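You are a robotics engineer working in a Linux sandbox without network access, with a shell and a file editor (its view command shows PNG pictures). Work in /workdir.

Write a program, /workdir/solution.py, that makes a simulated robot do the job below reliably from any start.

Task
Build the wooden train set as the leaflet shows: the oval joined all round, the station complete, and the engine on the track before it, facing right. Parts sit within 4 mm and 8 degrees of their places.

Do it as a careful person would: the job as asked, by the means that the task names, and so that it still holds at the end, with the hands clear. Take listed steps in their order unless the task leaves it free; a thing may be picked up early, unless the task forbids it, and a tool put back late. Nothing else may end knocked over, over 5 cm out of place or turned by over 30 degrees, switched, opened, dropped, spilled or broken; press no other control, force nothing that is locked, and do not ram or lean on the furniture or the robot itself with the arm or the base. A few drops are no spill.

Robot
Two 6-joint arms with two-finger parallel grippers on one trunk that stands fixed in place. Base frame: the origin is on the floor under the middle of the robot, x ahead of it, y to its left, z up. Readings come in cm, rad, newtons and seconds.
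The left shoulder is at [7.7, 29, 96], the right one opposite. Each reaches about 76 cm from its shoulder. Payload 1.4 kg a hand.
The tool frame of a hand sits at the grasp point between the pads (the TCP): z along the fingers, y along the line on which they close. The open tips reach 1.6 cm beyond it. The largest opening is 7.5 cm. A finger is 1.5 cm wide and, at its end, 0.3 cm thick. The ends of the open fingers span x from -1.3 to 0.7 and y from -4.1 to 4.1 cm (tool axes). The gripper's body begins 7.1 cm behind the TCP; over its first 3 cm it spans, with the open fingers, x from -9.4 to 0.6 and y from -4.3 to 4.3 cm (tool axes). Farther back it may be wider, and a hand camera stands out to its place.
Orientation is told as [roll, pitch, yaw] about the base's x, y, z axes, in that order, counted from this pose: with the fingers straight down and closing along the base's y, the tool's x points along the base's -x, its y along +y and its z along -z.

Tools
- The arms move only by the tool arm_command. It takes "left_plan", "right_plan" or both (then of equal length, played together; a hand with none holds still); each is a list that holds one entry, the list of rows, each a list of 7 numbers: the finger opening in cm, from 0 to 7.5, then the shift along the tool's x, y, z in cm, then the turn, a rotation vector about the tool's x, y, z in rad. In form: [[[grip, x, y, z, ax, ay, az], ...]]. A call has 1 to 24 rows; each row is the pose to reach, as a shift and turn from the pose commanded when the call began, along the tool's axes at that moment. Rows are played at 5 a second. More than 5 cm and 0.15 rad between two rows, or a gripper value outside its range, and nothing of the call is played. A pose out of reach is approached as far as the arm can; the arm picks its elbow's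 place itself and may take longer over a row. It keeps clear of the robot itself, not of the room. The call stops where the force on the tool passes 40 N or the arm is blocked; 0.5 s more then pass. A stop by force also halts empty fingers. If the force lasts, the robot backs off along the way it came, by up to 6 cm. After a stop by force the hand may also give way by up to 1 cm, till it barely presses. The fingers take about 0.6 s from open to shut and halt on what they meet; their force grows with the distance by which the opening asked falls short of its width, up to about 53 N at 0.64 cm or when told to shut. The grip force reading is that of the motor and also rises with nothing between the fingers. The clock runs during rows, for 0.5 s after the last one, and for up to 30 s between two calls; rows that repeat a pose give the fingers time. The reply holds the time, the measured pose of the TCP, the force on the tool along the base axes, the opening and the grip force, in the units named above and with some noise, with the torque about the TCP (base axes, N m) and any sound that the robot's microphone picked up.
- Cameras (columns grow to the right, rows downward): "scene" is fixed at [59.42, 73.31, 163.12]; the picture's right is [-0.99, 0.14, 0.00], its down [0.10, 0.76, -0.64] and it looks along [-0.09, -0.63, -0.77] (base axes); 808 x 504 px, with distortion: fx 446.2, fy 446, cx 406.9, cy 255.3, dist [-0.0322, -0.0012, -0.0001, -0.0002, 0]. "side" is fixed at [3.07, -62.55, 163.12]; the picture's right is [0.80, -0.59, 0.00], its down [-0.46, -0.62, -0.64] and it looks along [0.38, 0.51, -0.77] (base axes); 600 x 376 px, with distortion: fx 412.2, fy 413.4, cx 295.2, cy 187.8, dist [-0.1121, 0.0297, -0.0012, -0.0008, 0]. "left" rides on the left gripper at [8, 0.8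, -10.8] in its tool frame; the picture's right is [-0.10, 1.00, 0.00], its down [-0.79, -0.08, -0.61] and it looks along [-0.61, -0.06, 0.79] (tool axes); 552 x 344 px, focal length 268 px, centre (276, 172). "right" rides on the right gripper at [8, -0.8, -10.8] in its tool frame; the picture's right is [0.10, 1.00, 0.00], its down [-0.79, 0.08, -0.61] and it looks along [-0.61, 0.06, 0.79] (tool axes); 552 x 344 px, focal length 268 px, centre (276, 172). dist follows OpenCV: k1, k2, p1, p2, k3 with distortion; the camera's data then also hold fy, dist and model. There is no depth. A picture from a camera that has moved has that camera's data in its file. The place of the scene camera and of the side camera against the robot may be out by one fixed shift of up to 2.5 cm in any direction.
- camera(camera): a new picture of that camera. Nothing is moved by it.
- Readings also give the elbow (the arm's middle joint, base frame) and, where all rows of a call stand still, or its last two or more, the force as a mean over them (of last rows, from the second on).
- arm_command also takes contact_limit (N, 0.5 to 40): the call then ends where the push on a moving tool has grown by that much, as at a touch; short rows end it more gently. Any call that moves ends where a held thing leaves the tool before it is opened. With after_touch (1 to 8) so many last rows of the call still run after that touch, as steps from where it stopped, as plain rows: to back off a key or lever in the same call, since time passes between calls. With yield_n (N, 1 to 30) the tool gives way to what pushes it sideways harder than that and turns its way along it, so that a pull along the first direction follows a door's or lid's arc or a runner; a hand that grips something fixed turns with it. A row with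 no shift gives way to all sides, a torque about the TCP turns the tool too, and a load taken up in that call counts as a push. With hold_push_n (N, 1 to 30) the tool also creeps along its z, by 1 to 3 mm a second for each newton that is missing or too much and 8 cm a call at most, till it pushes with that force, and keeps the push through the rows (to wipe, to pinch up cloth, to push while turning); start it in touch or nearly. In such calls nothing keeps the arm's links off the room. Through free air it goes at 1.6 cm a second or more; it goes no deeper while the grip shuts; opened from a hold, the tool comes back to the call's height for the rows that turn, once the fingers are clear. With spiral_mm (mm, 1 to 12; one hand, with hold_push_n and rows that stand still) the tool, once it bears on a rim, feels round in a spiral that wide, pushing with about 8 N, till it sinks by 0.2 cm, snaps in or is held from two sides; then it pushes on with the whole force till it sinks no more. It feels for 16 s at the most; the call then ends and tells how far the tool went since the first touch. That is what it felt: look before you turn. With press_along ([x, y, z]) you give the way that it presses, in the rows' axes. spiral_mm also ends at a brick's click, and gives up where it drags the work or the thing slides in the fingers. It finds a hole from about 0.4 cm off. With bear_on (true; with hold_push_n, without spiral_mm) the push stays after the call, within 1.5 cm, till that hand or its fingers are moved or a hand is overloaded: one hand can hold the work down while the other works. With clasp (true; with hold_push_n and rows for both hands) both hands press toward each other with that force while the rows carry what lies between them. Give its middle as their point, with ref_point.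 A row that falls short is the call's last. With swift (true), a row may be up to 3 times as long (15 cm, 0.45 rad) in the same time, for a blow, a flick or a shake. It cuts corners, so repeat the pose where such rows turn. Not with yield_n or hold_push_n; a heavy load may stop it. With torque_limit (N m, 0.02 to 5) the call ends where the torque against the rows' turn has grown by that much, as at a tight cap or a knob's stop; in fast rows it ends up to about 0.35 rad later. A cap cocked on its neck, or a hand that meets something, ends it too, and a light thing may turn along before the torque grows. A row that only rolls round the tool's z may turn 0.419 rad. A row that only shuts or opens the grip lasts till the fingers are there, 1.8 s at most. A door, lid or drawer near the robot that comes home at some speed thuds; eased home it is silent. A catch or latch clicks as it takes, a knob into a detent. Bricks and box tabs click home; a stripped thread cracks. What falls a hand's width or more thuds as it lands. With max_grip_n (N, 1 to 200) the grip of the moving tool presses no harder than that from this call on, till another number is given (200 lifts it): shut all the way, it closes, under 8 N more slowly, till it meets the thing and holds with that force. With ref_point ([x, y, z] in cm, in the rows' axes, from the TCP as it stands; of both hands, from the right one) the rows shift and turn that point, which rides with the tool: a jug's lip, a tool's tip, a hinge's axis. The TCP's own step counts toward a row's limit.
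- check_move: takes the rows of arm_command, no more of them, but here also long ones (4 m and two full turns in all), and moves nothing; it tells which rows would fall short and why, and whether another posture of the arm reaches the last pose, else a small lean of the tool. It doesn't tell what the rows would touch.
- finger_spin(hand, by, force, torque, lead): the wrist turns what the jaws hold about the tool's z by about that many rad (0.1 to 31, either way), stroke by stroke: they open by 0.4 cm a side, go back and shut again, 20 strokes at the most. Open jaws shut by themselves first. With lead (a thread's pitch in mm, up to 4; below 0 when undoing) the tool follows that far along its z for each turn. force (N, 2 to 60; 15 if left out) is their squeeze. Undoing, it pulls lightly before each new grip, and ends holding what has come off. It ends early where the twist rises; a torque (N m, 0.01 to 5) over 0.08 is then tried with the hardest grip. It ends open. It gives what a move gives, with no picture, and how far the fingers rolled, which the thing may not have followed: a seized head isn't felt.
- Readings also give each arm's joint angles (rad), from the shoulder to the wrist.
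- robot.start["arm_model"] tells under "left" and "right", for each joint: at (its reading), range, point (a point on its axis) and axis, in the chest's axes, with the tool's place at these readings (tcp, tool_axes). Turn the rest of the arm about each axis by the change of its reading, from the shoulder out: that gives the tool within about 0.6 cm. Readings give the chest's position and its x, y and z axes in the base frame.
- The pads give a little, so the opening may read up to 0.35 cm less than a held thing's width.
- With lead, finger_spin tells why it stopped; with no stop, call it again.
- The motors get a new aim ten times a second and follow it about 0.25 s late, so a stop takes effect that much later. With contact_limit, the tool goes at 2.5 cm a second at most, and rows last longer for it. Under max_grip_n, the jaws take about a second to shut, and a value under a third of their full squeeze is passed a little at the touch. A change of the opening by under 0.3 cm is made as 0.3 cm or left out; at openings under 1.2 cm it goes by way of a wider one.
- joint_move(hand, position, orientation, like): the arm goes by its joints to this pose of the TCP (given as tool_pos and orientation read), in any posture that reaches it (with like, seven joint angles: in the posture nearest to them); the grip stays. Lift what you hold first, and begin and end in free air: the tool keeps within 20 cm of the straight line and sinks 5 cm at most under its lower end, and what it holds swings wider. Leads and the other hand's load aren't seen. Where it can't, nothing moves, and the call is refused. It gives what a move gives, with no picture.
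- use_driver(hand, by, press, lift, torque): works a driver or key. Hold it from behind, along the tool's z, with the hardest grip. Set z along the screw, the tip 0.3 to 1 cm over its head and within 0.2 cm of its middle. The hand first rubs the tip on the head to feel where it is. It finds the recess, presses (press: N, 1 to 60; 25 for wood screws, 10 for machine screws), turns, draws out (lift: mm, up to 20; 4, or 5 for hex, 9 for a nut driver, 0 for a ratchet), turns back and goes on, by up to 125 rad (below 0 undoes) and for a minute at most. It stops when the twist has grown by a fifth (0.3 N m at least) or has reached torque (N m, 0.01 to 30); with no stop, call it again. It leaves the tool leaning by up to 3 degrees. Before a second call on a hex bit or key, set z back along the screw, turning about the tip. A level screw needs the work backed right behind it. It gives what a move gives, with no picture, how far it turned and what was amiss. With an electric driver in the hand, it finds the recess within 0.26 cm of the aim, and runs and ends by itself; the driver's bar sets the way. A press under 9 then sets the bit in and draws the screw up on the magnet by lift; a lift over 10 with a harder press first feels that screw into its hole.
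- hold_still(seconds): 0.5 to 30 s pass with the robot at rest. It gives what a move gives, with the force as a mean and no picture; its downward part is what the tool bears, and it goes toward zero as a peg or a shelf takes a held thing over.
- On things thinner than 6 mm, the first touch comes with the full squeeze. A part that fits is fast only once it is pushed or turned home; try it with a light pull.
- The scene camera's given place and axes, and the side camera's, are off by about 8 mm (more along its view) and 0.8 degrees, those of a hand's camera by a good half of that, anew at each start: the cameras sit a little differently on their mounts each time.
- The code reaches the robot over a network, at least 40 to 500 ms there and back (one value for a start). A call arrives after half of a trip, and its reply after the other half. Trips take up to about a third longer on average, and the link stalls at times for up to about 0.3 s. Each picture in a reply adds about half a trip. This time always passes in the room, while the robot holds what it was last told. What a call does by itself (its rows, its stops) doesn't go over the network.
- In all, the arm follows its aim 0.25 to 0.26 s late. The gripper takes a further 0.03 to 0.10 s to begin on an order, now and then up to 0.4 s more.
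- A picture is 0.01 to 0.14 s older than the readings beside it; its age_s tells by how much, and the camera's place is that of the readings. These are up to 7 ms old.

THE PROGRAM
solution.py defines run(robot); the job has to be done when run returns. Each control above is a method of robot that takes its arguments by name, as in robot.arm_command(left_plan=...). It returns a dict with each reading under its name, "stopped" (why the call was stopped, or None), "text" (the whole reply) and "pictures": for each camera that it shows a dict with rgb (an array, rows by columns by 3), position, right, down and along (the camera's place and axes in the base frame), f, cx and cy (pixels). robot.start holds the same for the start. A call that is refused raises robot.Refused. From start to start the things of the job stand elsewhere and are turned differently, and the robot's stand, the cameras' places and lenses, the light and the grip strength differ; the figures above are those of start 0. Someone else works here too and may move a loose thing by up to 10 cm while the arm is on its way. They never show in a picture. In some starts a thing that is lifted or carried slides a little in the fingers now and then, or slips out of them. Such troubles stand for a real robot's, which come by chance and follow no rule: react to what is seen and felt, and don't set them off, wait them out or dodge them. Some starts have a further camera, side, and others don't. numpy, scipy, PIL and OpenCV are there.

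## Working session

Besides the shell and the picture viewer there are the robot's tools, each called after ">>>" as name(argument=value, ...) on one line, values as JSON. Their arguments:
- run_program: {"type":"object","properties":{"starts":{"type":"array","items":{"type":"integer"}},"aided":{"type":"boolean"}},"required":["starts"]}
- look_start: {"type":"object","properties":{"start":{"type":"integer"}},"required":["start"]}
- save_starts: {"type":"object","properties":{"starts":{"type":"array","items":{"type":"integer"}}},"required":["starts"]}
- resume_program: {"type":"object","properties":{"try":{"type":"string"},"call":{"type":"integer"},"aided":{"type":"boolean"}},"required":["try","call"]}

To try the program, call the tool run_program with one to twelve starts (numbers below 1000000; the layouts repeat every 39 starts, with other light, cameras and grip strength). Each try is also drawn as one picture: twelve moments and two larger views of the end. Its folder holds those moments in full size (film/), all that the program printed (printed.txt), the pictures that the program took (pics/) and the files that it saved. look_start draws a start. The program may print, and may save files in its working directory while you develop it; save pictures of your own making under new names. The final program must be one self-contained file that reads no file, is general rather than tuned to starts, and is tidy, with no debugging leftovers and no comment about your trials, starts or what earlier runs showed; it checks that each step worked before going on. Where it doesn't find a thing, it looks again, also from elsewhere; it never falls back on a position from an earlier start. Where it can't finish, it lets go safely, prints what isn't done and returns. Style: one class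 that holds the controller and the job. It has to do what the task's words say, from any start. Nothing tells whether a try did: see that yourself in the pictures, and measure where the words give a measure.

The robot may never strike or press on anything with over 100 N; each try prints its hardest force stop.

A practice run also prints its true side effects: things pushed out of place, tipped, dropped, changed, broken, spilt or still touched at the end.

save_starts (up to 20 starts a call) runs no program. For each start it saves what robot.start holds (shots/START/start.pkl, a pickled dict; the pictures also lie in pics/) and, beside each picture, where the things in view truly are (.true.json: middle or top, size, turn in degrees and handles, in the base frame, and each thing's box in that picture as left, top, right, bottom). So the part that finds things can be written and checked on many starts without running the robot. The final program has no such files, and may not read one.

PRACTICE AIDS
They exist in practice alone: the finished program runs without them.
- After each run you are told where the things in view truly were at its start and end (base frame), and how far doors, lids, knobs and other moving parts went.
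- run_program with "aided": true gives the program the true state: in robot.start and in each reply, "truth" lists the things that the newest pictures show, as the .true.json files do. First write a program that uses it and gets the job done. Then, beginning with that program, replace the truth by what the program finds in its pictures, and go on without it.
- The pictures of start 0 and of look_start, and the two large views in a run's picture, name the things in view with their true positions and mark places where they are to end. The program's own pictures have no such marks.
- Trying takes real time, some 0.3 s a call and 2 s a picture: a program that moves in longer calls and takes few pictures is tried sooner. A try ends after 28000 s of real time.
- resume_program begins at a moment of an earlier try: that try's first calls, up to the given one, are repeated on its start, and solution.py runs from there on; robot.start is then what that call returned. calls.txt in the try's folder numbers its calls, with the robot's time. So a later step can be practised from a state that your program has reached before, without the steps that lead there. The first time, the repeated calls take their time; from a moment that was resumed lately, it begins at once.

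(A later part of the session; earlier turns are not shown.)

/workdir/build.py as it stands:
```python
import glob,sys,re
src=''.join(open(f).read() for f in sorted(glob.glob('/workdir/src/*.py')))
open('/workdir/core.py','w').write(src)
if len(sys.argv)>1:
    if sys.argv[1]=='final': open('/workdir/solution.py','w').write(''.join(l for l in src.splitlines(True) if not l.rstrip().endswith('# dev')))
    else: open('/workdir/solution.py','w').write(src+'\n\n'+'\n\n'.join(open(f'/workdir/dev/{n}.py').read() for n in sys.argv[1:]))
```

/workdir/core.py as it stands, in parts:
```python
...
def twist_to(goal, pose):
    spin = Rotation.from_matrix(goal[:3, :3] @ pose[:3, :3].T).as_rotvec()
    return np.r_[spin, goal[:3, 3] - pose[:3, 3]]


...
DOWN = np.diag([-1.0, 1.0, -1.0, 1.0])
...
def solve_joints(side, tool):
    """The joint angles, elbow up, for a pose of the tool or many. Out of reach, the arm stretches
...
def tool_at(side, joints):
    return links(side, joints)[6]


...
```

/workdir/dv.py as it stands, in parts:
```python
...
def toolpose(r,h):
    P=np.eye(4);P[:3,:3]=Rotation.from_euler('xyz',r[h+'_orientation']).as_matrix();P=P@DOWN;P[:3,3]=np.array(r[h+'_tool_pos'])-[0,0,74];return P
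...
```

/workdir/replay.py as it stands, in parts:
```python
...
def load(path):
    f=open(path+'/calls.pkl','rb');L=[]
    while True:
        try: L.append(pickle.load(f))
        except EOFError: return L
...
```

```bash
cd /workdir && cat runs/017_start9/printed.txt | head -150; ls runs/017_start9 | head -20; ls runs/017_start9/S*
```

```text
[28 t=52] step 0 station [30.03 12.73] 0.3120603290851934 True
  [35] grip station d=[-0.2  1.5 -0.3]mm rot=[ 0.1  0.2 -0.1] q=0.98 lead=[-2. 10.  2.  1.  0. -7.]
  [37] held station d=[-0.2  0.  -0.7]mm rot=[ 0.1  0.  -0.1] q=1.00 lead=[-2. 10.  4. -2.  0. -4.]
  [39] lifted station d=[-0.2  0.  -0.7]mm rot=[ 0.2  0.1 -0.1] q=1.00 lead=[ -2. -14.  -7.   9.   1.  -2.]
  [41] over station d=[-3.3  1.3 17. ]mm rot=[ 0.4  0.2 -0.5] q=0.97 lead=[-3.  3. -7.  6. -2.  2.]
  [42] down station d=[-1.7  2.2  0.1]mm rot=[ 0.2  0.3 -0.1] q=0.97 lead=[-2. 10. -1. -7. -1.  6.]
[45 t=74] step 1 curve [26.36 -9.65] 1.25985451533756 True
  [51] grip curve d=[-0.   0.2  0.6]mm rot=[ 0.1  0.  -0. ] q=1.00 lead=[ 0.  8. -1.  2.  1. -1.]
  [53] held curve d=[ 0.2 -0.1  0.2]mm rot=[ 0.1 -0.1 -1.2] q=0.94 lead=[-1.  3.  8. -9.  1. -1.]
  [55] lifted curve d=[ 0.2 -0.2  0.2]mm rot=[ 0.1 -0.2 -1.1] q=0.85 lead=[  2. -18.  13.  -2.   2.   1.]
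  [61] hover curve d=[-0.6  0.8 15. ]mm rot=[-0.1 -0.  -0. ] q=0.92 lead=[-1. 12. -9.  8.  1.  2.]
  [64] home curve d=[-0.3  0.9 -0.3]mm rot=[ 0.2  0.1 -0.1] q=0.91 lead=[-0.  9. -4. -5.  4.  2.]
  [64] settle curve d=[-0.3  0.9 -0.3]mm rot=[ 0.2  0.1 -0.1] q=0.91 lead=[-0.  9. -4. -5.  4.  2.]
  [66] settle curve d=[ 0.5 -0.1 -0.1]mm rot=[ 0.  -0.1 -0.1] q=0.93 lead=[-1. -5. -2.  1. -3.  3.]
  [69] after curve d=[ 0.3 -0.2  0. ]mm rot=[ 0.   0.  -0.1] q=0.98 lead=[  0. -16.   2.   3.   1.  -1.]
[69 t=106] step 2 curve [32.62 41.53] 0.5336439579348199 True
  [77] grip curve d=[ 1.3 -0.5  0.1]mm rot=[ 0.1 -0.2 -0. ] q=1.00 lead=[ 3. -6. -3. -2.  0.  3.]
  [79] held curve d=[ 0.7 -1.1  0.4]mm rot=[ 0.  -0.2 -1.3] q=0.96 lead=[ 0. -4. -5.  3. -1. -1.]
  [81] lifted curve d=[ 0.6 -1.   0.5]mm rot=[ 0.  -0.2 -1.4] q=0.94 lead=[ -2.  -5. -11.  10.  -0.  -1.]
  [88] hover curve d=[-0.7  1.1 15.5]mm rot=[0.  0.1 0. ] q=0.91 lead=[ -2.  13. -12.   6.   1.  -1.]
  [91] home curve d=[-0.1  0.6 -0.3]mm rot=[ 0.1  0.1 -0.1] q=0.91 lead=[  3.  11. -12.  -4.   1.   4.]
  [91] settle curve d=[-0.5  1.2 -0.3]mm rot=[ 0.2  0.1 -0.2] q=0.91 lead=[  3.  11. -12.  -4.   1.   4.]
  [93] settle curve d=[-0.1  0.1  0.6]mm rot=[ 0. -0. -0.] q=0.93 lead=[ 0. -1.  2. -4.  0.  3.]
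  [96] after curve d=[-0.2  0.2  0. ]mm rot=[ 0.   0.  -0.1] q=0.99 lead=[  2. -14.   1.   2.   1.   1.]
[96 t=142] step 3 curve [ 38.4  -16.48] 1.1899024109357466 False
  [106] grip curve d=[ 0.8  1.4 -0.5]mm rot=[ 0.2 -0.3  0. ] q=0.97 lead=[ 3.  6. -2. -9.  1.  4.]
  [108] held curve d=[-0.2  0.8 -0.1]mm rot=[ 0.1 -0.2  0.1] q=0.94 lead=[ 2.  4. -0. -7.  1.  4.]
  [110] lifted curve d=[-0.2  0.8 -0.1]mm rot=[ 0.1 -0.2  0.1] q=0.93 lead=[-2. -9. -2.  4.  0. -2.]
  [112] over curve d=[-1.5  0.7 17.9]mm rot=[ 0.1  0.2 -0. ] q=0.92 lead=[ 1.  3. -2.  3. -0. -2.]
  [113] down curve d=[-1.1 -0.5 -0.5]mm rot=[ 0.1  0.1 -0.2] q=0.92 lead=[ 1.  9.  0. -4.  3. -1.]
[116 t=175] step 3 curve [45.51 -4.57] 2.0138047828943098 True
  [124] grip curve d=[-0.3  0.8  0. ]mm rot=[-0.   0.1  0.1] q=0.98 lead=[-1. -9.  7. -0.  0.  2.]
  [126] held curve d=[-0.3  0.5  0.7]mm rot=[-0.  -0.1  0.1] q=0.92 lead=[-0. -7. -0.  4.  0.  1.]
  [128] lifted curve d=[-0.3  0.5  0.7]mm rot=[-0.1 -0.1  0.1] q=0.94 lead=[ -1. -33.  35. -19.  -0.  -0.]
  [135] hover curve d=[-0.7  2.4 12.1]mm rot=[0.3 0.2 0.1] q=0.89 lead=[  6.  12. -26.  15.   0.   1.]
  [137] hover curve d=[-0.4  1.9 11.8]mm rot=[ 0.3  0.2 -0. ] q=0.89 lead=[  1.  12.   6. -18.  -0.   1.]
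  [139] hover curve d=[-0.3  1.5 11.7]mm rot=[-0.1  0.1  0. ] q=0.91 lead=[  3.  23. -21.   1.   2.   2.]
  [141] hover curve d=[-0.   1.2 11.6]mm rot=[-0.1  0.1  0.1] q=0.91 lead=[ 1. 18. -6. -4.  0.  2.]
  [143] hover curve d=[ 0.1  1.1 11.7]mm rot=[-0.2  0.2  0.1] q=0.91 lead=[ 4. 19. -9. -5.  3.  2.]
  [146] home curve d=[-0.1  1.2 -0.1]mm rot=[ 0.2  0.1 -0.2] q=0.87 lead=[  3.  18. -16.   3.   3.   3.]
  [146] settle curve d=[-0.8  2.2 -0.1]mm rot=[0.2 0.  0.1] q=0.87 lead=[  3.  18. -16.   3.   3.   3.]
  [148] settle curve d=[-0.7  2.2  0.1]mm rot=[ 0.2 -0.   0.1] q=0.87 lead=[  2.  20. -29.  10.  -2.  -1.]
  [150] settle curve d=[-0.7  2.1  0. ]mm rot=[ 0.2 -0.1  0.1] q=0.87 lead=[  1.  21. -34.  18.  -4.  -2.]
  [152] settle curve d=[-0.7  2.1  0. ]mm rot=[ 0.2 -0.1  0.1] q=0.88 lead=[  2.  22. -36.  18.  -5.  -1.]
  [157] after curve d=[-0.2  1.6  0. ]mm rot=[ 0.  -0.   0.1] q=0.98 lead=[ -0.   7. -30.  19.   0.  -0.]
[157 t=230] step 4 curve [ 46.89 -36.4 ] 0.4906038335663475 True
  [165] grip curve d=[ 0.5  1.1 -0.6]mm rot=[-0.2 -0.2  0.3] q=0.99 lead=[ 6.  6.  7. -9.  4. -1.]
  [167] held curve d=[-0.   0.5  0.2]mm rot=[-0.1 -0.1 -2.3] q=0.91 lead=[ 4.  6.  5. -5.  2.  5.]
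  [169] lifted curve d=[0.  0.5 0.3]mm rot=[-0.2 -0.1 -2.3] q=0.77 lead=[  2. -12.   7.  -5.  -0.   0.]
  [176] hover curve d=[-0.5  0.6 14.3]mm rot=[-0.2  0.  -0. ] q=0.90 lead=[-3.  2.  5. -2. -1. -4.]
  [179] home curve d=[-1.   0.4 -0.2]mm rot=[-0.2  0.   0. ] q=0.86 lead=[-1.  9. -6. -4. -5. -6.]
  [179] settle curve d=[-1.3  1.8 -0.1]mm rot=[-0.2 -0.  -0. ] q=0.86 lead=[-1.  9. -6. -4. -5. -6.]
  [181] settle curve d=[-1.4  0.8  0.1]mm rot=[ 0.  -0.   0.2] q=0.92 lead=[-5.  0. -5.  5.  1. -4.]
  [183] settle curve d=[-1.5  0.5  0. ]mm rot=[-0.  -0.   0.1] q=0.92 lead=[ -5.   9. -16.   8.  -2.  -0.]
  [185] settle curve d=[-1.5  0.5  0.1]mm rot=[-0.  -0.   0.1] q=0.92 lead=[ -5.  10. -14.   9.  -1.  -1.]
  [190] after curve d=[-1.4  0.2  0. ]mm rot=[-0.   0.   0.1] q=0.98 lead=[  1. -12.  11.  -8.   0.  -0.]
[190 t=277] step 5 straight [ 33.39 -29.53] 2.5444589373408752 False
  [199] grip straight d=[ 1.2 -0.   0.6]mm rot=[ 0.1 -0.3 -0.1] q=0.96 lead=[ 1. -9.  2. -2. -2.  3.]
  [201] held straight d=[ 1.2 -0.1  0.6]mm rot=[-0.1 -0.1 -0. ] q=0.96 lead=[ 5. -4.  0.  0. -0.  8.]
  [203] lifted straight d=[ 1.1 -0.1  0.8]mm rot=[-0.1 -0.1 -0. ] q=0.93 lead=[ 3. -9. -1.  5.  0.  3.]
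  [205] over straight d=[-0.3  1.6 19.2]mm rot=[0.  0.1 0.5] q=0.95 lead=[-3.  3.  4. -1. -1.  4.]
  [206] down straight d=[ 0.9  1.4 -0.7]mm rot=[-0.1  0.1  0.2] q=0.95 lead=[-10.   3.   9.  -6.  -1.   0.]
[209 t=303] step 5 straight [ 33.86 -28.87] 2.536347541436802 False
  [216] grip straight d=[0.8 0.1 0.9]mm rot=[-0.1 -0.5  0. ] q=0.99 lead=[  0. -15.   9. -10.   2.   1.]
  [218] held straight d=[ 0.4 -0.4  0.9]mm rot=[-0.1 -0.  -0.1] q=0.97 lead=[ -2. -11.   6.  -4.  -0.  -1.]
  [220] lifted straight d=[ 0.4 -0.3  1. ]mm rot=[-0.1  0.1 -0.1] q=0.96 lead=[ 3. -8.  7. -8.  2.  2.]
  [222] over straight d=[ 0.5 -1.2 20.7]mm rot=[-0.1  0.2  0.3] q=0.97 lead=[  2.   4.  10. -10.  -2.   8.]
  [223] down straight d=[-0.7 -0.  -0.8]mm rot=[-0.1  0.2  0.4] q=0.97 lead=[-0.  5.  5. -5. -4.  9.]
[226 t=322] step 5 straight [ 33.84 -28.89] 2.5429740245057597 False
  [233] grip straight d=[0.2 0.8 0.4]mm rot=[-0.  -0.1 -0.2] q=1.00 lead=[ 1.  5.  5. -3.  1.  8.]
  [235] held straight d=[-0.1  0.6  0.7]mm rot=[-0.1 -0.  -0.1] q=0.98 lead=[ 1.  3.  5. -3.  1.  6.]
  [237] lifted straight d=[-0.1  0.6  0.7]mm rot=[-0.1 -0.  -0.1] q=0.98 lead=[ -0. -10.  -5.   7.   0.   2.]
  [239] over straight d=[-1.7 -0.4 16.7]mm rot=[-0.2  0.3 -0.1] q=0.97 lead=[-1. -0. -2.  7. -4. -3.]
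  [240] down straight d=[-0.9 -0.1 -0.9]mm rot=[-0.1  0.3 -0.1] q=0.97 lead=[-1.  5.  4. -5. -4. -5.]
[243 t=342] step 5 straight [ 33.71 -28.94] 2.5503269239514545 False
  [251] grip straight d=[0.1 0.3 0.3]mm rot=[-0.1 -0.1  0. ] q=1.00 lead=[ 3. -9.  3. -2.  2.  2.]
  [253] held straight d=[0.2 0.  1. ]mm rot=[-0.1 -0.1  0. ] q=0.98 lead=[ 3. -9.  1.  2. -0.  3.]
  [255] lifted straight d=[0.2 0.  1. ]mm rot=[-0.1 -0.1  0. ] q=0.98 lead=[ 4. -9. -4.  3.  0.  4.]
  [257] over straight d=[-2.6 -0.9 18. ]mm rot=[-0.   0.1  0. ] q=0.98 lead=[ 3.  7. -8.  8.  0.  4.]
  [258] down straight d=[-0.7  0.4 -0.7]mm rot=[-0.1 -0.  -0. ] q=0.98 lead=[-2.  9. -1. -0. -3.  1.]
[261 t=363] step 5 straight [ 33.61 -28.95] 2.5676346982512963 False
  [267] grip straight d=[ 0.2 -0.4 -0.3]mm rot=[-0.  -0.2  0. ] q=0.99 lead=[-3.  6.  7. -9. -0. -4.]
  [269] held straight d=[ 0.2 -0.   0.3]mm rot=[-0.  -0.1  0.1] q=0.97 lead=[-1.  6.  2. -7. -0. -0.]
  [271] lifted straight d=[ 0.2 -0.1  0.3]mm rot=[-0.1 -0.1  0.1] q=0.97 lead=[ -0. -10.  -5.   7.   0.  -2.]
  [273] over straight d=[-1.1 -0.7 19. ]mm rot=[-0.1  0.2 -0.3] q=0.98 lead=[ 2.  5.  2. -3. -2. -3.]
  [274] down straight d=[-0.4  0.5 -0.2]mm rot=[ 0.   0.  -0.1] q=0.98 lead=[ 0.  9.  1. -3. -1. -6.]
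[277 t=382] step 5 straight [ 36.84 -28.41] 2.4642512348168992 False
  [284] grip straight d=[ 1.2  0.2 -0.2]mm rot=[-0.1 -0.4 -0. ] q=0.99 lead=[  3.   5.   7. -12.   2.   4.]
  [286] held straight d=[ 0.4 -0.2 -0. ]mm rot=[-0.2 -0.3 -0. ] q=0.98 lead=[ 5.  5.  5. -9.  3.  4.]
  [288] lifted straight d=[ 0.4 -0.2 -0.1]mm rot=[-0.2 -0.3 -0. ] q=0.98 lead=[ 2. -3. -8.  5. -1.  2.]
  [290] over straight d=[-1.8 -0.7 18.5]mm rot=[-0.1  0.2  0. ] q=0.97 lead=[-0.  6. -2.  1. -2.  3.]
  [291] down straight d=[-1.  -0.1 -0.7]mm rot=[-0.1  0.2  0.1] q=0.97 lead=[ 1.  6.  3. -6. -3.  3.]
[294 t=402] step 5 straight [ 36.76 -28.48] 2.468483777503659 False
  [303] grip straight d=[ 0.2  0.9 -0.3]mm rot=[-0.1 -0.1  0.2] q=1.00 lead=[ 6.  5. -1. -5.  2.  2.]
  [305] held straight d=[-0.2  0.6 -0. ]mm rot=[-0.1 -0.   0. ] q=0.98 lead=[ 4.  5. -2. -1.  2.  5.]
  [307] lifted straight d=[-0.2  0.6 -0.1]mm rot=[-0.1  0.   0. ] q=0.98 lead=[  2.   0. -10.   7.   0.  -0.]
  [309] over straight d=[-0.8 -0.1 20. ]mm rot=[-0.1  0.2 -0.4] q=0.98 lead=[ 0.  8.  0. -5. -2. -7.]
  [310] down straight d=[-0.9  0.2 -0.8]mm rot=[-0.1  0.4  0.1] q=0.98 lead=[ -2.   4.   8. -10.  -3.  -4.]
[313 t=424] step 5 straight [ 36.61 -28.51] 2.4638058747348004 False
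  [319] grip straight d=[ 0.9 -0.4  1. ]mm rot=[-0.1 -0.4 -0.1] q=1.00 lead=[ 1.  2.  6. -7.  1.  1.]
  [321] held straight d=[ 0.1 -0.   1.2]mm rot=[-0.1  0.2  0. ] q=0.98 lead=[ 2.  2.  4. -2.  1.  0.]
  [323] lifted straight d=[ 0.1 -0.1  1.1]mm rot=[-0.2  0.3  0. ] q=0.98 lead=[ -0. -13.   4.  -1.   0.  -0.]
  [325] over straight d=[-0.3  1.6 21.4]mm rot=[-0.1  0.3  0.1] q=0.98 lead=[ -9.   8.   9. -14.  -2.  -4.]
  [326] down straight d=[-0.5  1.7 -0.2]mm rot=[-0.1  0.4  0.1] q=0.98 lead=[ -7.   5.   9. -12.  -4.  -8.]
[329 t=443] step 5 straight [ 36.6  -28.32] 2.4649404446056398 False
  [335] grip straight d=[1.2 0.5 1. ]mm rot=[-0.  -0.1  0. ] q=1.00 lead=[ 4.  6. -1.  1.  1.  4.]
  [337] held straight d=[ 0.6 -0.8  1.7]mm rot=[-0.1 -0.1  0. ] q=0.97 lead=[ 4.  5. -3.  1.  1.  4.]
  [339] lifted straight d=[ 0.6 -0.9  1.6]mm rot=[-0.1 -0.   0. ] q=0.97 lead=[ -0.  -1. -13.   5.   0.  -0.]
  [341] over straight d=[-2.6 -0.9 18.5]mm rot=[-0.   0.  -0.2] q=0.97 lead=[  1.  11. -10.   8.  -0.   0.]
  [342] down straight d=[-1.9  0.3 -0.4]mm rot=[-0.1  0.  -0.2] q=0.97 lead=[ 2. 12. -7.  1. -2. -4.]
[345 t=463] step 5 straight [ 36.34 -28.34] 2.4729980976997537 False
  [352] grip straight d=[-0.5  0.6  0.2]mm rot=[-0.1 -0.2  0. ] q=0.99 lead=[ 1.  2. 11. -9.  0.  1.]
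  [354] held straight d=[-0.4  1.   0.6]mm rot=[-0.1  0.1  0.1] q=0.98 lead=[ 3.  2. 10. -5.  1.  5.]
  [356] lifted straight d=[-0.4  0.9  0.4]mm rot=[-0.2  0.2  0.1] q=0.98 lead=[  3. -11.  -0.  -0.   0.   5.]
  [358] over straight d=[-0.5 -0.3 20.6]mm rot=[-0.1  0.1 -0.3] q=0.98 lead=[-3. 11.  1. -4. -1. -3.]
  [359] down straight d=[-1.8  0.9 -0.4]mm rot=[-0.1  0.2 -0. ] q=0.98 lead=[-1.  9. -1. -5. -3. -7.]
[362 t=483] step 5 straight [ 36.1  -28.35] 2.4837070660200884 False
  [369] grip straight d=[0.5 0.6 0.7]mm rot=[ 0.2 -0.2 -0.2] q=0.99 lead=[  0. -10.   3.  -0.  -3.   5.]
  [371] held straight d=[-0.2  0.6  0.2]mm rot=[0.  0.1 0.1] q=0.98 lead=[ 2. -7.  2. -2. -1.  0.]
  [373] lifted straight d=[-0.2  0.5  0.2]mm rot=[0.  0.2 0.1] q=0.98 lead=[-4. -5. -9. 10.  0. -0.]
  [375] over straight d=[-1.8  0.6 18. ]mm rot=[-0.1  0.3  0.3] q=0.98 lead=[-0.  3.  0.  1. -1.  3.]
  [376] down straight d=[-0.9 -0.7 -1.1]mm rot=[-0.1  0.2  0.1] q=0.98 lead=[-1.  4.  3. -5. -4.  4.]
[379 t=503] step 5 straight [ 36.03 -28.33] 2.4811233423498322 False
  [386] grip straight d=[ 1.2 -0.2 -0.6]mm rot=[ 0.  -0.2  0. ] q=0.99 lead=[ 0.  9. -5. -6. -1. -1.]
  [388] held straight d=[-0.1  0.3 -1. ]mm rot=[0.  0.2 0.1] q=0.98 lead=[ 0.  9. -3. -6. -3. -3.]
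  [390] lifted straight d=[-0.   0.3 -1.1]mm rot=[-0.   0.3  0.1] q=0.98 lead=[ -0.  -3. -12.   2.   0.  -0.]
  [392] over straight d=[-0.4 -0.3 18.2]mm rot=[-0.   0.1 -0. ] q=0.98 lead=[0. 3. 2. 4. 0. 0.]
  [393] down straight d=[-1.3  0.7 -0.7]mm rot=[-0.   0.2  0. ] q=0.98 lead=[-0.  7.  0. -4. -1. -2.]
[396 t=523] step 5 straight [ 35.85 -28.36] 2.4963482494727955 False
  [403] grip straight d=[1.3 0.8 0.4]mm rot=[-0.1  0.   0.2] q=1.00 lead=[ 3. -1. -7.  3.  1.  2.]
  [405] held straight d=[ 0.3 -0.3  0.4]mm rot=[0.2 0.  0. ] q=0.98 lead=[ 3. -1. -7.  1.  1.  4.]
  [407] lifted straight d=[ 0.3 -0.2  0.5]mm rot=[0.1 0.1 0. ] q=0.98 lead=[ 7. -8. -4.  4. -2.  7.]
  [409] over straight d=[ 0.1 -0.2 20.1]mm rot=[ 0.   0.2 -0.5] q=0.98 lead=[-2.  5.  6. -7. -1. -6.]
  [410] down straight d=[ 0.4 -0.3 -0.6]mm rot=[-0.   0.1 -0.4] q=0.98 lead=[ 3.  5.  7. -5. -0. -9.]
[413 t=543] step 5 straight [ 35.73 -28.44] 2.4956184255383294 False
  [419] grip straight d=[ 0.7 -1.2  0.8]mm rot=[-0.  -0.1 -0. ] q=0.99 lead=[-2.  5.  2. -1.  2.  0.]
  [421] held straight d=[ 0.4 -0.5  1. ]mm rot=[-0.1 -0.1  0.2] q=0.98 lead=[ 2.  2.  4. -4.  2.  1.]
  [423] lifted straight d=[ 0.5 -0.5  0.9]mm rot=[-0.1 -0.1  0.2] q=0.98 lead=[-4. -5. -1. -2.  0. -7.]
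  [425] over straight d=[-2.1  1.4 19.5]mm rot=[-0.1  0.4  0.2] q=0.98 lead=[-6.  7.  2. -7. -1. -1.]
  [426] down straight d=[-0.4  0.1 -0.4]mm rot=[-0.1  0.2  0.1] q=0.98 lead=[-1.  5.  6. -8. -2. -1.]
[429 t=562] step 5 straight [ 35.78 -28.27] 2.4921629105262366 False
  [436] grip straight d=[1.1 0.2 0.9]mm rot=[-0.1  0.1  0.3] q=1.00 lead=[ 3.  8. -4.  5.  1.  1.]
  [438] held straight d=[ 0.4 -0.6  1.1]mm rot=[-0.   0.1  0.2] q=0.98 lead=[ 2.  6. -4.  3. -1.  1.]
  [440] lifted straight d=[ 0.4 -0.6  1. ]mm rot=[-0.   0.1  0.2] q=0.97 lead=[-4. -8. -7.  7. -2. -2.]
  [442] over straight d=[-1.4 -1.6 20.4]mm rot=[-0.1  0.2 -0.3] q=0.97 lead=[ 5. 12.  1. -4. -1. -1.]
  [443] down straight d=[-1.1 -0.3 -0.4]mm rot=[-0.1  0.2 -0.1] q=0.97 lead=[ 4.  7.  1. -6. -3. -3.]
[446 t=581] step 5 straight [ 35.55 -28.42] 2.4949838619385556 False
  [454] grip straight d=[ 0.4  0.8 -1.4]mm rot=[ 0.  -0.1  0.1] q=1.00 lead=[ 2. 11.  4. -9. -1. -0.]
  [456] held straight d=[-0.1  0.2 -1.4]mm rot=[-0.2  0.3 -0.1] q=0.98 lead=[  4.  11.   4. -11.   2.   3.]
  [458] lifted straight d=[-0.1  0.2 -1.6]mm rot=[-0.2  0.4 -0.1] q=0.97 lead=[ 5. -8.  2. -2.  2.  5.]
K0005.pkl
K0007.pkl
K0009.pkl
K0011.pkl
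K0013.pkl
K0015.pkl
K0018.pkl
K0020.pkl
K0022.pkl
K0024.pkl
K0026.pkl
K0028.pkl
K0030.pkl
K0032.pkl
K0037.pkl
K0039.pkl
K0041.pkl
K0045.pkl
K0047.pkl
K0049.pkl
runs/017_start9/S0028.pkl
runs/017_start9/S0045.pkl
runs/017_start9/S0069.pkl
runs/017_start9/S0096.pkl
runs/017_start9/S0116.pkl
runs/017_start9/S0157.pkl
runs/017_start9/S0190.pkl
runs/017_start9/S0209.pkl
runs/017_start9/S0226.pkl
runs/017_start9/S0243.pkl
runs/017_start9/S0261.pkl
runs/017_start9/S0277.pkl
runs/017_start9/S0294.pkl
runs/017_start9/S0313.pkl
runs/017_start9/S0329.pkl
runs/017_start9/S0345.pkl
runs/017_start9/S0362.pkl
runs/017_start9/S0379.pkl
runs/017_start9/S0396.pkl
runs/017_start9/S0413.pkl
runs/017_start9/S0429.pkl
runs/017_start9/S0446.pkl
runs/017_start9/S0464.pkl
runs/017_start9/S0483.pkl
runs/017_start9/S0499.pkl
runs/017_start9/S0517.pkl
runs/017_start9/S0534.pkl
runs/017_start9/S0551.pkl
runs/017_start9/S0568.pkl
runs/017_start9/S0586.pkl
runs/017_start9/S0602.pkl
runs/017_start9/S0620.pkl
runs/017_start9/S0636.pkl
runs/017_start9/S0655.pkl
runs/017_start9/S0671.pkl
runs/017_start9/S0689.pkl
runs/017_start9/S0705.pkl
runs/017_start9/S0722.pkl
runs/017_start9/S0739.pkl
runs/017_start9/S0755.pkl
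runs/017_start9/S0775.pkl
runs/017_start9/S0793.pkl
runs/017_start9/S0809.pkl
runs/017_start9/S0828.pkl
runs/017_start9/S0844.pkl
runs/017_start9/S0861.pkl
runs/017_start9/S0877.pkl
runs/017_start9/S0894.pkl
runs/017_start9/S0910.pkl
runs/017_start9/S0928.pkl
runs/017_start9/S0945.pkl
runs/017_start9/S0965.pkl
runs/017_start9/S0981.pkl
runs/017_start9/S0997.pkl
runs/017_start9/S1016.pkl
runs/017_start9/S1032.pkl
runs/017_start9/S1050.pkl
runs/017_start9/S1068.pkl
runs/017_start9/S1084.pkl
runs/017_start9/S1101.pkl
runs/017_start9/S1117.pkl
runs/017_start9/S1134.pkl
runs/017_start9/S1152.pkl
runs/017_start9/S1168.pkl
runs/017_start9/S1184.pkl
runs/017_start9/S1200.pkl
runs/017_start9/S1216.pkl
runs/017_start9/S1233.pkl
runs/017_start9/S1251.pkl
runs/017_start9/S1270.pkl
runs/017_start9/S1289.pkl
runs/017_start9/S1308.pkl
runs/017_start9/S1324.pkl
runs/017_start9/S1341.pkl
runs/017_start9/S1358.pkl
runs/017_start9/S1375.pkl
runs/017_start9/S1392.pkl
runs/017_start9/S1411.pkl
runs/017_start9/S1427.pkl
runs/017_start9/S1443.pkl
runs/017_start9/S1464.pkl
```

View /workdir/start0/pics/000_scene.png

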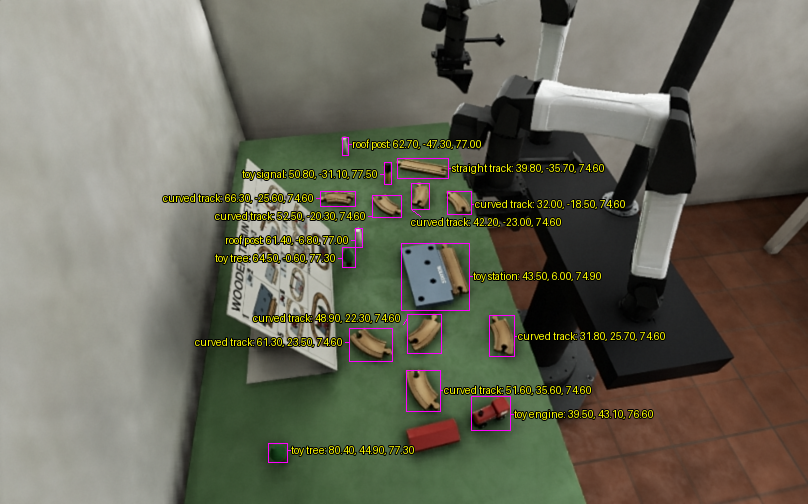

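```bash
cd /workdir && python3 build.py && cat > t14.py <<'E'
from replay import *
L=load('runs/017_start9')
aim={}
for i,(n,k,r) in enumerate(L[:200]):
    if n=='joint_move':
        h=k['hand'];P=np.eye(4);P[:3,:3]=Rotation.from_euler('xyz',k['orientation']).as_matrix();P=P@DOWN;P[:3,3]=np.array(k['position'])-[0,0,74];aim[h]=P
    if n=='arm_command':
        h=list(k)[0].split('_')[0];row=k[h+'_plan'][0][-1];S=np.eye(4);S[:3,3]=row[1:4];S[:3,:3]=Rotation.from_rotvec(row[4:]).as_matrix();aim[h]=aim[h]@S
        if h=='right' and i>112:
            q=np.delete(r[h+'_joint angles'],2);qa=solve_joints(-1,aim[h]);T=toolpose(r,h)
            print(i,len(k[h+'_plan'][0]),'q',q.round(2),'lead',((qa-q)*1000).round(),'aim-T mm',(twist_to(aim[h],T)[3:]*10).round(1),'fk-T',(twist_to(tool_at(-1,q),T)[3:]*10).round(1),'F',r[h+'_wrist_force'],r['stopped'])
print(L[134][2]['text'])
E
python3 t14.py
```

```text
113 2 q [-0.02  0.83  1.57  0.68  1.58 -1.42] lead [ 1.  9.  0. -4.  3. -1.] aim-T mm [-1.2 -0.5 -3.8] fk-T [-0.2 -0.5 -0.1] F [-1.8, -0.3, 3.3] None
114 2 q [-0.02  0.83  1.57  0.68  1.59 -1.42] lead [-3.  9.  0. -2.  0. -1.] aim-T mm [-1.7 -1.5 -4.2] fk-T [-0.1 -0.3 -0.4] F [-0.5, 0.2, 0.8] None
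115 2 q [-0.02  0.78  1.55  0.75  1.59 -1.42] lead [ 4. -4. -9.  5.  1.  1.] aim-T mm [2.7 1.1 4.4] fk-T [-0.1 -0.2  0.5] F [6.9, 0.2, -2.5] None
117 15 q [-0.43 -0.04  1.98  1.2   1.57 -0.44] lead [-6. -4. 11. -8. -2.  4.] aim-T mm [-1.4 -0.2 -1.8] fk-T [0.2 0.1 0. ] F [-0.2, 1.2, -1.0] None
160 16 q [-0.23  0.63  1.55  0.89  1.58  1.51] lead [ 4.  8. -4.  4.  3.  5.] aim-T mm [-0.4  1.7 -2.8] fk-T [-0.2  0.4 -0.4] F [2.4, -1.8, 1.3] None
162 3 q [-0.23  0.75  1.62  0.71  1.58  1.52] lead [  7.   5.  19. -18.   4.   3.] aim-T mm [-3.4  3.1 -5.9] fk-T [-0.1 -0.3  0.3] F [0.5, -0.7, 3.2] None
164 1 q [-0.23  0.76  1.63  0.69  1.58  1.52] lead [  6.   1.  13. -15.   4.   1.] aim-T mm [-2.2  2.1 -3.7] fk-T [-0.8 -0.  -0.2] F [0.1, -0.3, 1.0] None
165 1 q [-0.23  0.79  1.64  0.65  1.58  1.52] lead [ 6.  6.  7. -9.  4. -1.] aim-T mm [-1.1  1.5 -3.5] fk-T [ 0.5 -0.7  0.7] F [0.6, 0.1, 1.0] None
166 2 q [-0.23  0.79  1.64  0.64  1.59  1.51] lead [ 4.  6.  5. -5.  2.  5.] aim-T mm [-1.6  1.6 -3.6] fk-T [-0.1 -0.   0.1] F [2.6, 0.4, 0.9] None
168 3 q [-0.23  0.73  1.61  0.74  1.59  1.51] lead [  2. -12.   7.  -5.  -0.   0.] aim-T mm [1.  0.2 3.4] fk-T [ 0.2 -0.5  0.1] F [3.5, 0.0, -1.5] None
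170 20 q [ 0.43  0.88  1.05  1.13  1.58 -0.09] lead [  3.  12. -16.  11.  -0.  -2.] aim-T mm [-0.   1.4 -0.8] fk-T [ 0.2 -0.1  0.3] F [-6.1, -2.7, -1.0] None
171 9 q [ 0.67  1.04  1.    1.03  1.57 -0.65] lead [ 1.  2.  5. -4.  3. -3.] aim-T mm [-0.3 -0.4 -1.6] fk-T [0.3 0.2 0.6] F [0.9, 1.3, 0.3] None
173 1 q [ 0.67  1.06  1.01  1.    1.57 -0.65] lead [ 0.  0.  5. -1.  1. -5.] aim-T mm [-1.  -0.9 -1.7] fk-T [-0.2 -0.1 -0.4] F [4.8, 3.4, -0.4] None
175 1 q [ 0.67  1.07  1.02  0.98  1.57 -0.65] lead [-3.  2.  5. -2. -1. -4.] aim-T mm [-0.4 -1.7 -1.8] fk-T [-0.   0.3  0.4] F [-1.9, -1.0, 0.6] None
177 4 q [ 0.67  1.07  1.04  0.94  1.57 -0.65] lead [-2. 11. -8.  9. -4. -3.] aim-T mm [-0.9 -1.5 -3.2] fk-T [ 0.2 -0.1  0.2] F [1.2, 0.0, 0.3] None
178 1 q [ 0.67  1.09  1.04  0.94  1.57 -0.65] lead [-1.  9. -6. -4. -5. -6.] aim-T mm [ 1.1  0.1 -3.5] fk-T [ 0.1 -0.7 -0.5] F [-3.0, -2.2, -1.2] None
180 1 q [ 0.67  1.08  1.05  0.93  1.57 -0.65] lead [-5.  0. -5.  5.  1. -4.] aim-T mm [ 1.7 -1.2  1. ] fk-T [0.  0.7 0.1] F [7.5, 6.9, -1.2] None
182 1 q [ 0.67  1.08  1.05  0.93  1.57 -0.65] lead [ -5.   9. -16.   8.  -2.  -0.] aim-T mm [ 2.2 -0.5 -0.2] fk-T [0.1 0.6 0.6] F [-3.0, -2.0, -0.6] None
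184 1 q [ 0.67  1.08  1.05  0.93  1.57 -0.65] lead [ -5.  10. -14.   9.  -1.  -1.] aim-T mm [ 1.5 -1.1 -0.9] fk-T [-0.1  0.6  0.5] F [-1.1, -0.5, 0.1] None
186 1 q [ 0.67  1.08  1.05  0.93  1.57 -0.65] lead [ -5.  10. -14.   9.  -1.  -2.] aim-T mm [ 1.4 -1.  -1. ] fk-T [-0.1  0.6  0.5] F [-1.9, -0.1, -0.8] None
188 2 q [ 0.67  1.08  1.05  0.93  1.57 -0.65] lead [ -5.  10. -14.   9.  -1.  -2.] aim-T mm [ 1.4 -1.2 -1. ] fk-T [-0.1  0.4  0.5] F [-1.1, -0.4, 0.0] None
189 3 q [ 0.66  1.04  1.01  1.    1.57 -0.65] lead [  1. -12.  11.  -8.   0.  -0.] aim-T mm [0.6 0.6 3.4] fk-T [ 0.3 -0.   0.6] F [3.3, 3.2, -1.3] None
191 15 q [0.02 0.31 2.04 0.72 1.58 0.13] lead [-3.  2. -2.  5. -1.  3.] aim-T mm [-0.7 -0.6 -0.2] fk-T [-0.1 -0.1 -0.1] F [0.9, 0.2, 1.0] None
193 3 q [0.02 0.47 2.13 0.48 1.58 0.13] lead [-0.  9. -0. -3.  1.  4.] aim-T mm [-1.  -0.2 -2.7] fk-T [-0.2 -0.  -0.1] F [-3.3, 0.9, 2.0] None
195 1 q [0.02 0.48 2.14 0.46 1.58 0.14] lead [-0.  9. -8.  5.  2.  4.] aim-T mm [ 0.2 -0.5 -1.2] fk-T [-0.4 -0.3 -0.1] F [4.1, -0.5, 0.0] None
196 1 q [0.02 0.48 2.13 0.46 1.58 0.14] lead [ 4.  4. -8.  2.  2.  2.] aim-T mm [ 1.9  1.  -0.1] fk-T [-0.3 -0.1 -0.1] F [-2.2, -0.7, -0.2] None
197 1 q [0.02 0.48 2.12 0.46 1.58 0.14] lead [ 4.  1.  4. -1.  2.  2.] aim-T mm [-1.5  1.2 -0.5] fk-T [0.1 0.2 0.3] F [2.4, 0.7, -1.0] None
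198 1 q [0.02 0.53 2.13 0.41 1.58 0.14] lead [ 5. -1.  6. -2. -0.  3.] aim-T mm [-2.1  1.5 -0.7] fk-T [-0.2 -0.  -0.2] F [-2.0, 1.0, 2.7] None
199 1 q [0.02 0.52 2.14 0.42 1.58 0.14] lead [ 1. -9.  2. -2. -2.  3.] aim-T mm [1.2 0.6 2.1] fk-T [-0.2 -0.1 -0.1] F [3.4, 0.2, -3.1] None
time_s: 205.4
left_tool_pos: [40.81, -9.71, 77.17]
left_orientation: [0.019, -0.187, -2.707]
left_wrist_force: [-4.6, 5.8, 0.6]
left_moment: [-0.01, -0.02, -0.01]
left_width: 3.88
left_grip_force: 57.7
left_joint angles: [0.873, 1.274, 0.0, 0.616, 1.281, 1.386, -1.836]
left_elbow: [23.52, 9.09, 103.71]
right_tool_pos: [25.11, -40.95, 95.2]
right_orientation: [-0.003, 0.0, 0.009]
right_wrist_force: [0.7, -0.2, -0.6]
right_moment: [0.01, 0.05, 0.01]
right_width: 5.05
right_grip_force: 0.1
right_joint angles: [-0.433, -0.044, 0.0, 1.979, 1.204, 1.573, -0.442]
right_elbow: [6.81, -30.39, 122.39]
left joints allow a turn about the tool's z of: [0.175, -0.175]
chest position: [0.01, 0.01, 96.0]
chest axes: [[1.0, 0.0, 0.0], [0.0, 1.0, 0.0], [0.0, 0.0, 1.0]]
```

```bash
cd /workdir && sed -i "s/if h=='right' and i>112/if h=='left' and 112<i<162/; s/solve_joints(-1,aim\[h\])/solve_joints(1,aim[h])/; s/tool_at(-1,q)/tool_at(1,q)/; s/q.round(2)/q.round(3)/; /134/d" t14.py && python3 t14.py; python3 -c "
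import pickle
s=pickle.load(open('shots/0/start.pkl','rb'))
for j in s['arm_model']['left']['joints'] if 'joints' in s['arm_model']['left'] else s['arm_model']['left']: print(j)
"
```

```text
118 17 q [0.695 1.244 0.412 1.34  1.655 0.515] lead [ -1. -11.  28. -12.   2.   7.] aim-T mm [-0.7  1.4 -1.6] fk-T [0.  0.1 0. ] F [5.3, -5.2, -1.2] None
120 3 q [0.693 1.211 0.726 1.047 1.653 0.52 ] lead [ 1.  7. -3.  7.  6.  7.] aim-T mm [-1.5  1.5 -2.8] fk-T [-0.1 -0.3  0. ] F [-9.1, 8.1, -0.3] None
122 1 q [0.693 1.222 0.726 1.04  1.655 0.52 ] lead [ 1.  3.  6. -1.  5.  8.] aim-T mm [-1.2  1.4 -3.3] fk-T [ 0.2  0.4 -0.4] F [0.7, -0.8, 0.6] None
123 1 q [0.693 1.236 0.749 1.004 1.655 0.522] lead [2. 4. 3. 0. 5. 6.] aim-T mm [-1.5  1.4 -2.8] fk-T [-0.   0.5 -0.2] F [-3.9, 3.1, 1.2] None
124 1 q [0.696 1.236 0.742 1.009 1.66  0.524] lead [-1. -9.  7. -0.  0.  2.] aim-T mm [-0.   0.   2.7] fk-T [-0.3 -0.3  0. ] F [9.9, -8.0, -2.0] None
125 2 q [0.695 1.234 0.749 1.005 1.66  0.525] lead [-0. -7. -0.  4.  0.  1.] aim-T mm [ 0.5 -0.6  3.3] fk-T [ 0.  -0.2 -0.1] F [0.1, 1.1, -0.7] None
127 2 q [0.696 1.229 0.653 1.115 1.66  0.525] lead [ -1. -33.  35. -19.  -0.  -0.] aim-T mm [ 1.2 -0.2  7.8] fk-T [-0.1 -0.2  0. ] F [5.7, -4.9, -1.8] None
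129 20 q [ 0.862  1.274  0.545  1.342  1.401 -1.719] lead [  8.   8. -29.  20.  -0.  -3.] aim-T mm [-2.7 -3.7  2.9] fk-T [-0.3 -0.2 -0.5] F [-3.8, 4.5, -0.8] None
130 2 q [ 0.871  1.279  0.508  1.372  1.391 -1.834] lead [ 5. -1. 13. -8. -2. -2.] aim-T mm [-2.8 -1.3 -2.3] fk-T [ 0.1 -0.1  0.4] F [-3.4, 4.0, 0.1] None
132 1 q [ 0.873  1.276  0.586  1.319  1.384 -1.836] lead [  6.  -2. -21.   6.  -1.  -2.] aim-T mm [ 0.3 -5.5  6.4] fk-T [ 0.1  0.1 -0.2] F [-1.3, 0.6, -0.2] None
134 1 q [ 0.873  1.274  0.616  1.281  1.386 -1.836] lead [  6.  12. -26.  15.   0.   1.] aim-T mm [-1.8 -3.   0.3] fk-T [-0.1 -0.5  0.1] F [-4.6, 5.8, 0.6] None
136 4 q [ 0.874  1.279  0.607  1.285  1.386 -1.836] lead [  1.  12.   6. -18.  -0.   1.] aim-T mm [-0.  -0.8 -7.2] fk-T [-0.  -0.1  0.4] F [-5.9, 8.5, 0.9] None
138 5 q [ 0.873  1.265  0.639  1.262  1.384 -1.836] lead [  3.  23. -21.   1.   2.   2.] aim-T mm [-0.8 -1.1 -7.1] fk-T [-0.4  0.  -0.5] F [-8.6, 10.1, 1.7] None
140 4 q [ 0.874  1.271  0.627  1.267  1.386 -1.836] lead [ 1. 18. -6. -4.  0.  2.] aim-T mm [-0.8  0.3 -7.7] fk-T [ 0.2  0.2 -0.1] F [-4.6, 4.4, 3.2] None
142 4 q [ 0.873  1.271  0.627  1.267  1.386 -1.836] lead [ 4. 19. -9. -5.  3.  2.] aim-T mm [-1.2 -0.2 -8. ] fk-T [ 0.1  0.5 -0.5] F [-1.1, 2.4, 4.4] None
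144 4 q [ 0.874  1.283  0.63   1.255  1.388 -1.836] lead [ 2.  6. -9.  6.  3.  2.] aim-T mm [-0.5  0.  -0.6] fk-T [0.2 0.3 0.1] F [1.4, -1.3, -0.2] None
145 1 q [ 0.876  1.281  0.653  1.234  1.388 -1.834] lead [  3.  18. -16.   3.   3.   3.] aim-T mm [-0.5 -0.6 -5. ] fk-T [ 0.1  0.1 -0.2] F [0.9, 0.6, 2.9] None
147 1 q [ 0.876  1.283  0.646  1.241  1.388 -1.834] lead [  2.  20. -29.  10.  -2.  -1.] aim-T mm [ 0.3 -1.5 -2.4] fk-T [0.5 0.4 0.5] F [-3.4, 3.8, 1.1] None
149 1 q [ 0.876  1.283  0.646  1.239  1.388 -1.834] lead [  1.  21. -34.  18.  -4.  -2.] aim-T mm [-0.3 -1.2 -2.4] fk-T [ 0.2  0.  -0.1] F [-0.8, 0.3, 0.7] None
151 1 q [ 0.874  1.283  0.646  1.239  1.388 -1.836] lead [  2.  22. -36.  18.  -5.  -1.] aim-T mm [-0.2 -1.8 -2.2] fk-T [0.8 0.3 0.1] F [-1.3, 0.8, 0.8] None
153 1 q [ 0.874  1.29   0.632  1.246  1.388 -1.836] lead [  0.  16. -24.  12.  -6.  -2.] aim-T mm [ 0.1 -0.8 -2.1] fk-T [0.7 0.1 0.1] F [-2.3, 2.9, -0.1] None
155 2 q [ 0.873  1.3    0.613  1.258  1.386 -1.836] lead [ 1.  6. -5.  0. -4. -2.] aim-T mm [-1.1 -0.7 -2. ] fk-T [-0.2  0.2 -0.1] F [-6.9, 8.6, 1.3] None
156 3 q [ 0.873  1.269  0.574  1.325  1.386 -1.836] lead [ -0.   7. -30.  19.   0.  -0.] aim-T mm [ 0.8 -1.3  4.2] fk-T [-0.5 -0.  -0.1] F [1.6, -1.6, -1.0] None
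158 20 q [-0.194  0.195  1.693  1.243  1.532 -0.716] lead [ 2. -8.  2.  3.  4. 13.] aim-T mm [-1.8 -1.1  2. ] fk-T [-0.3 -0.3  0.2] F [4.5, 0.6, 1.6] None
159 5 q [-0.442 -0.045  1.99   1.197  1.567 -0.45 ] lead [ 3. -3. -3.  1.  1. 11.] aim-T mm [ 0.4 -0.7  0.8] fk-T [-0.2 -0.2 -0.5] F [0.8, 0.5, 0.6] None
at
range
point
axis
slides
tcp
tool_axes
```

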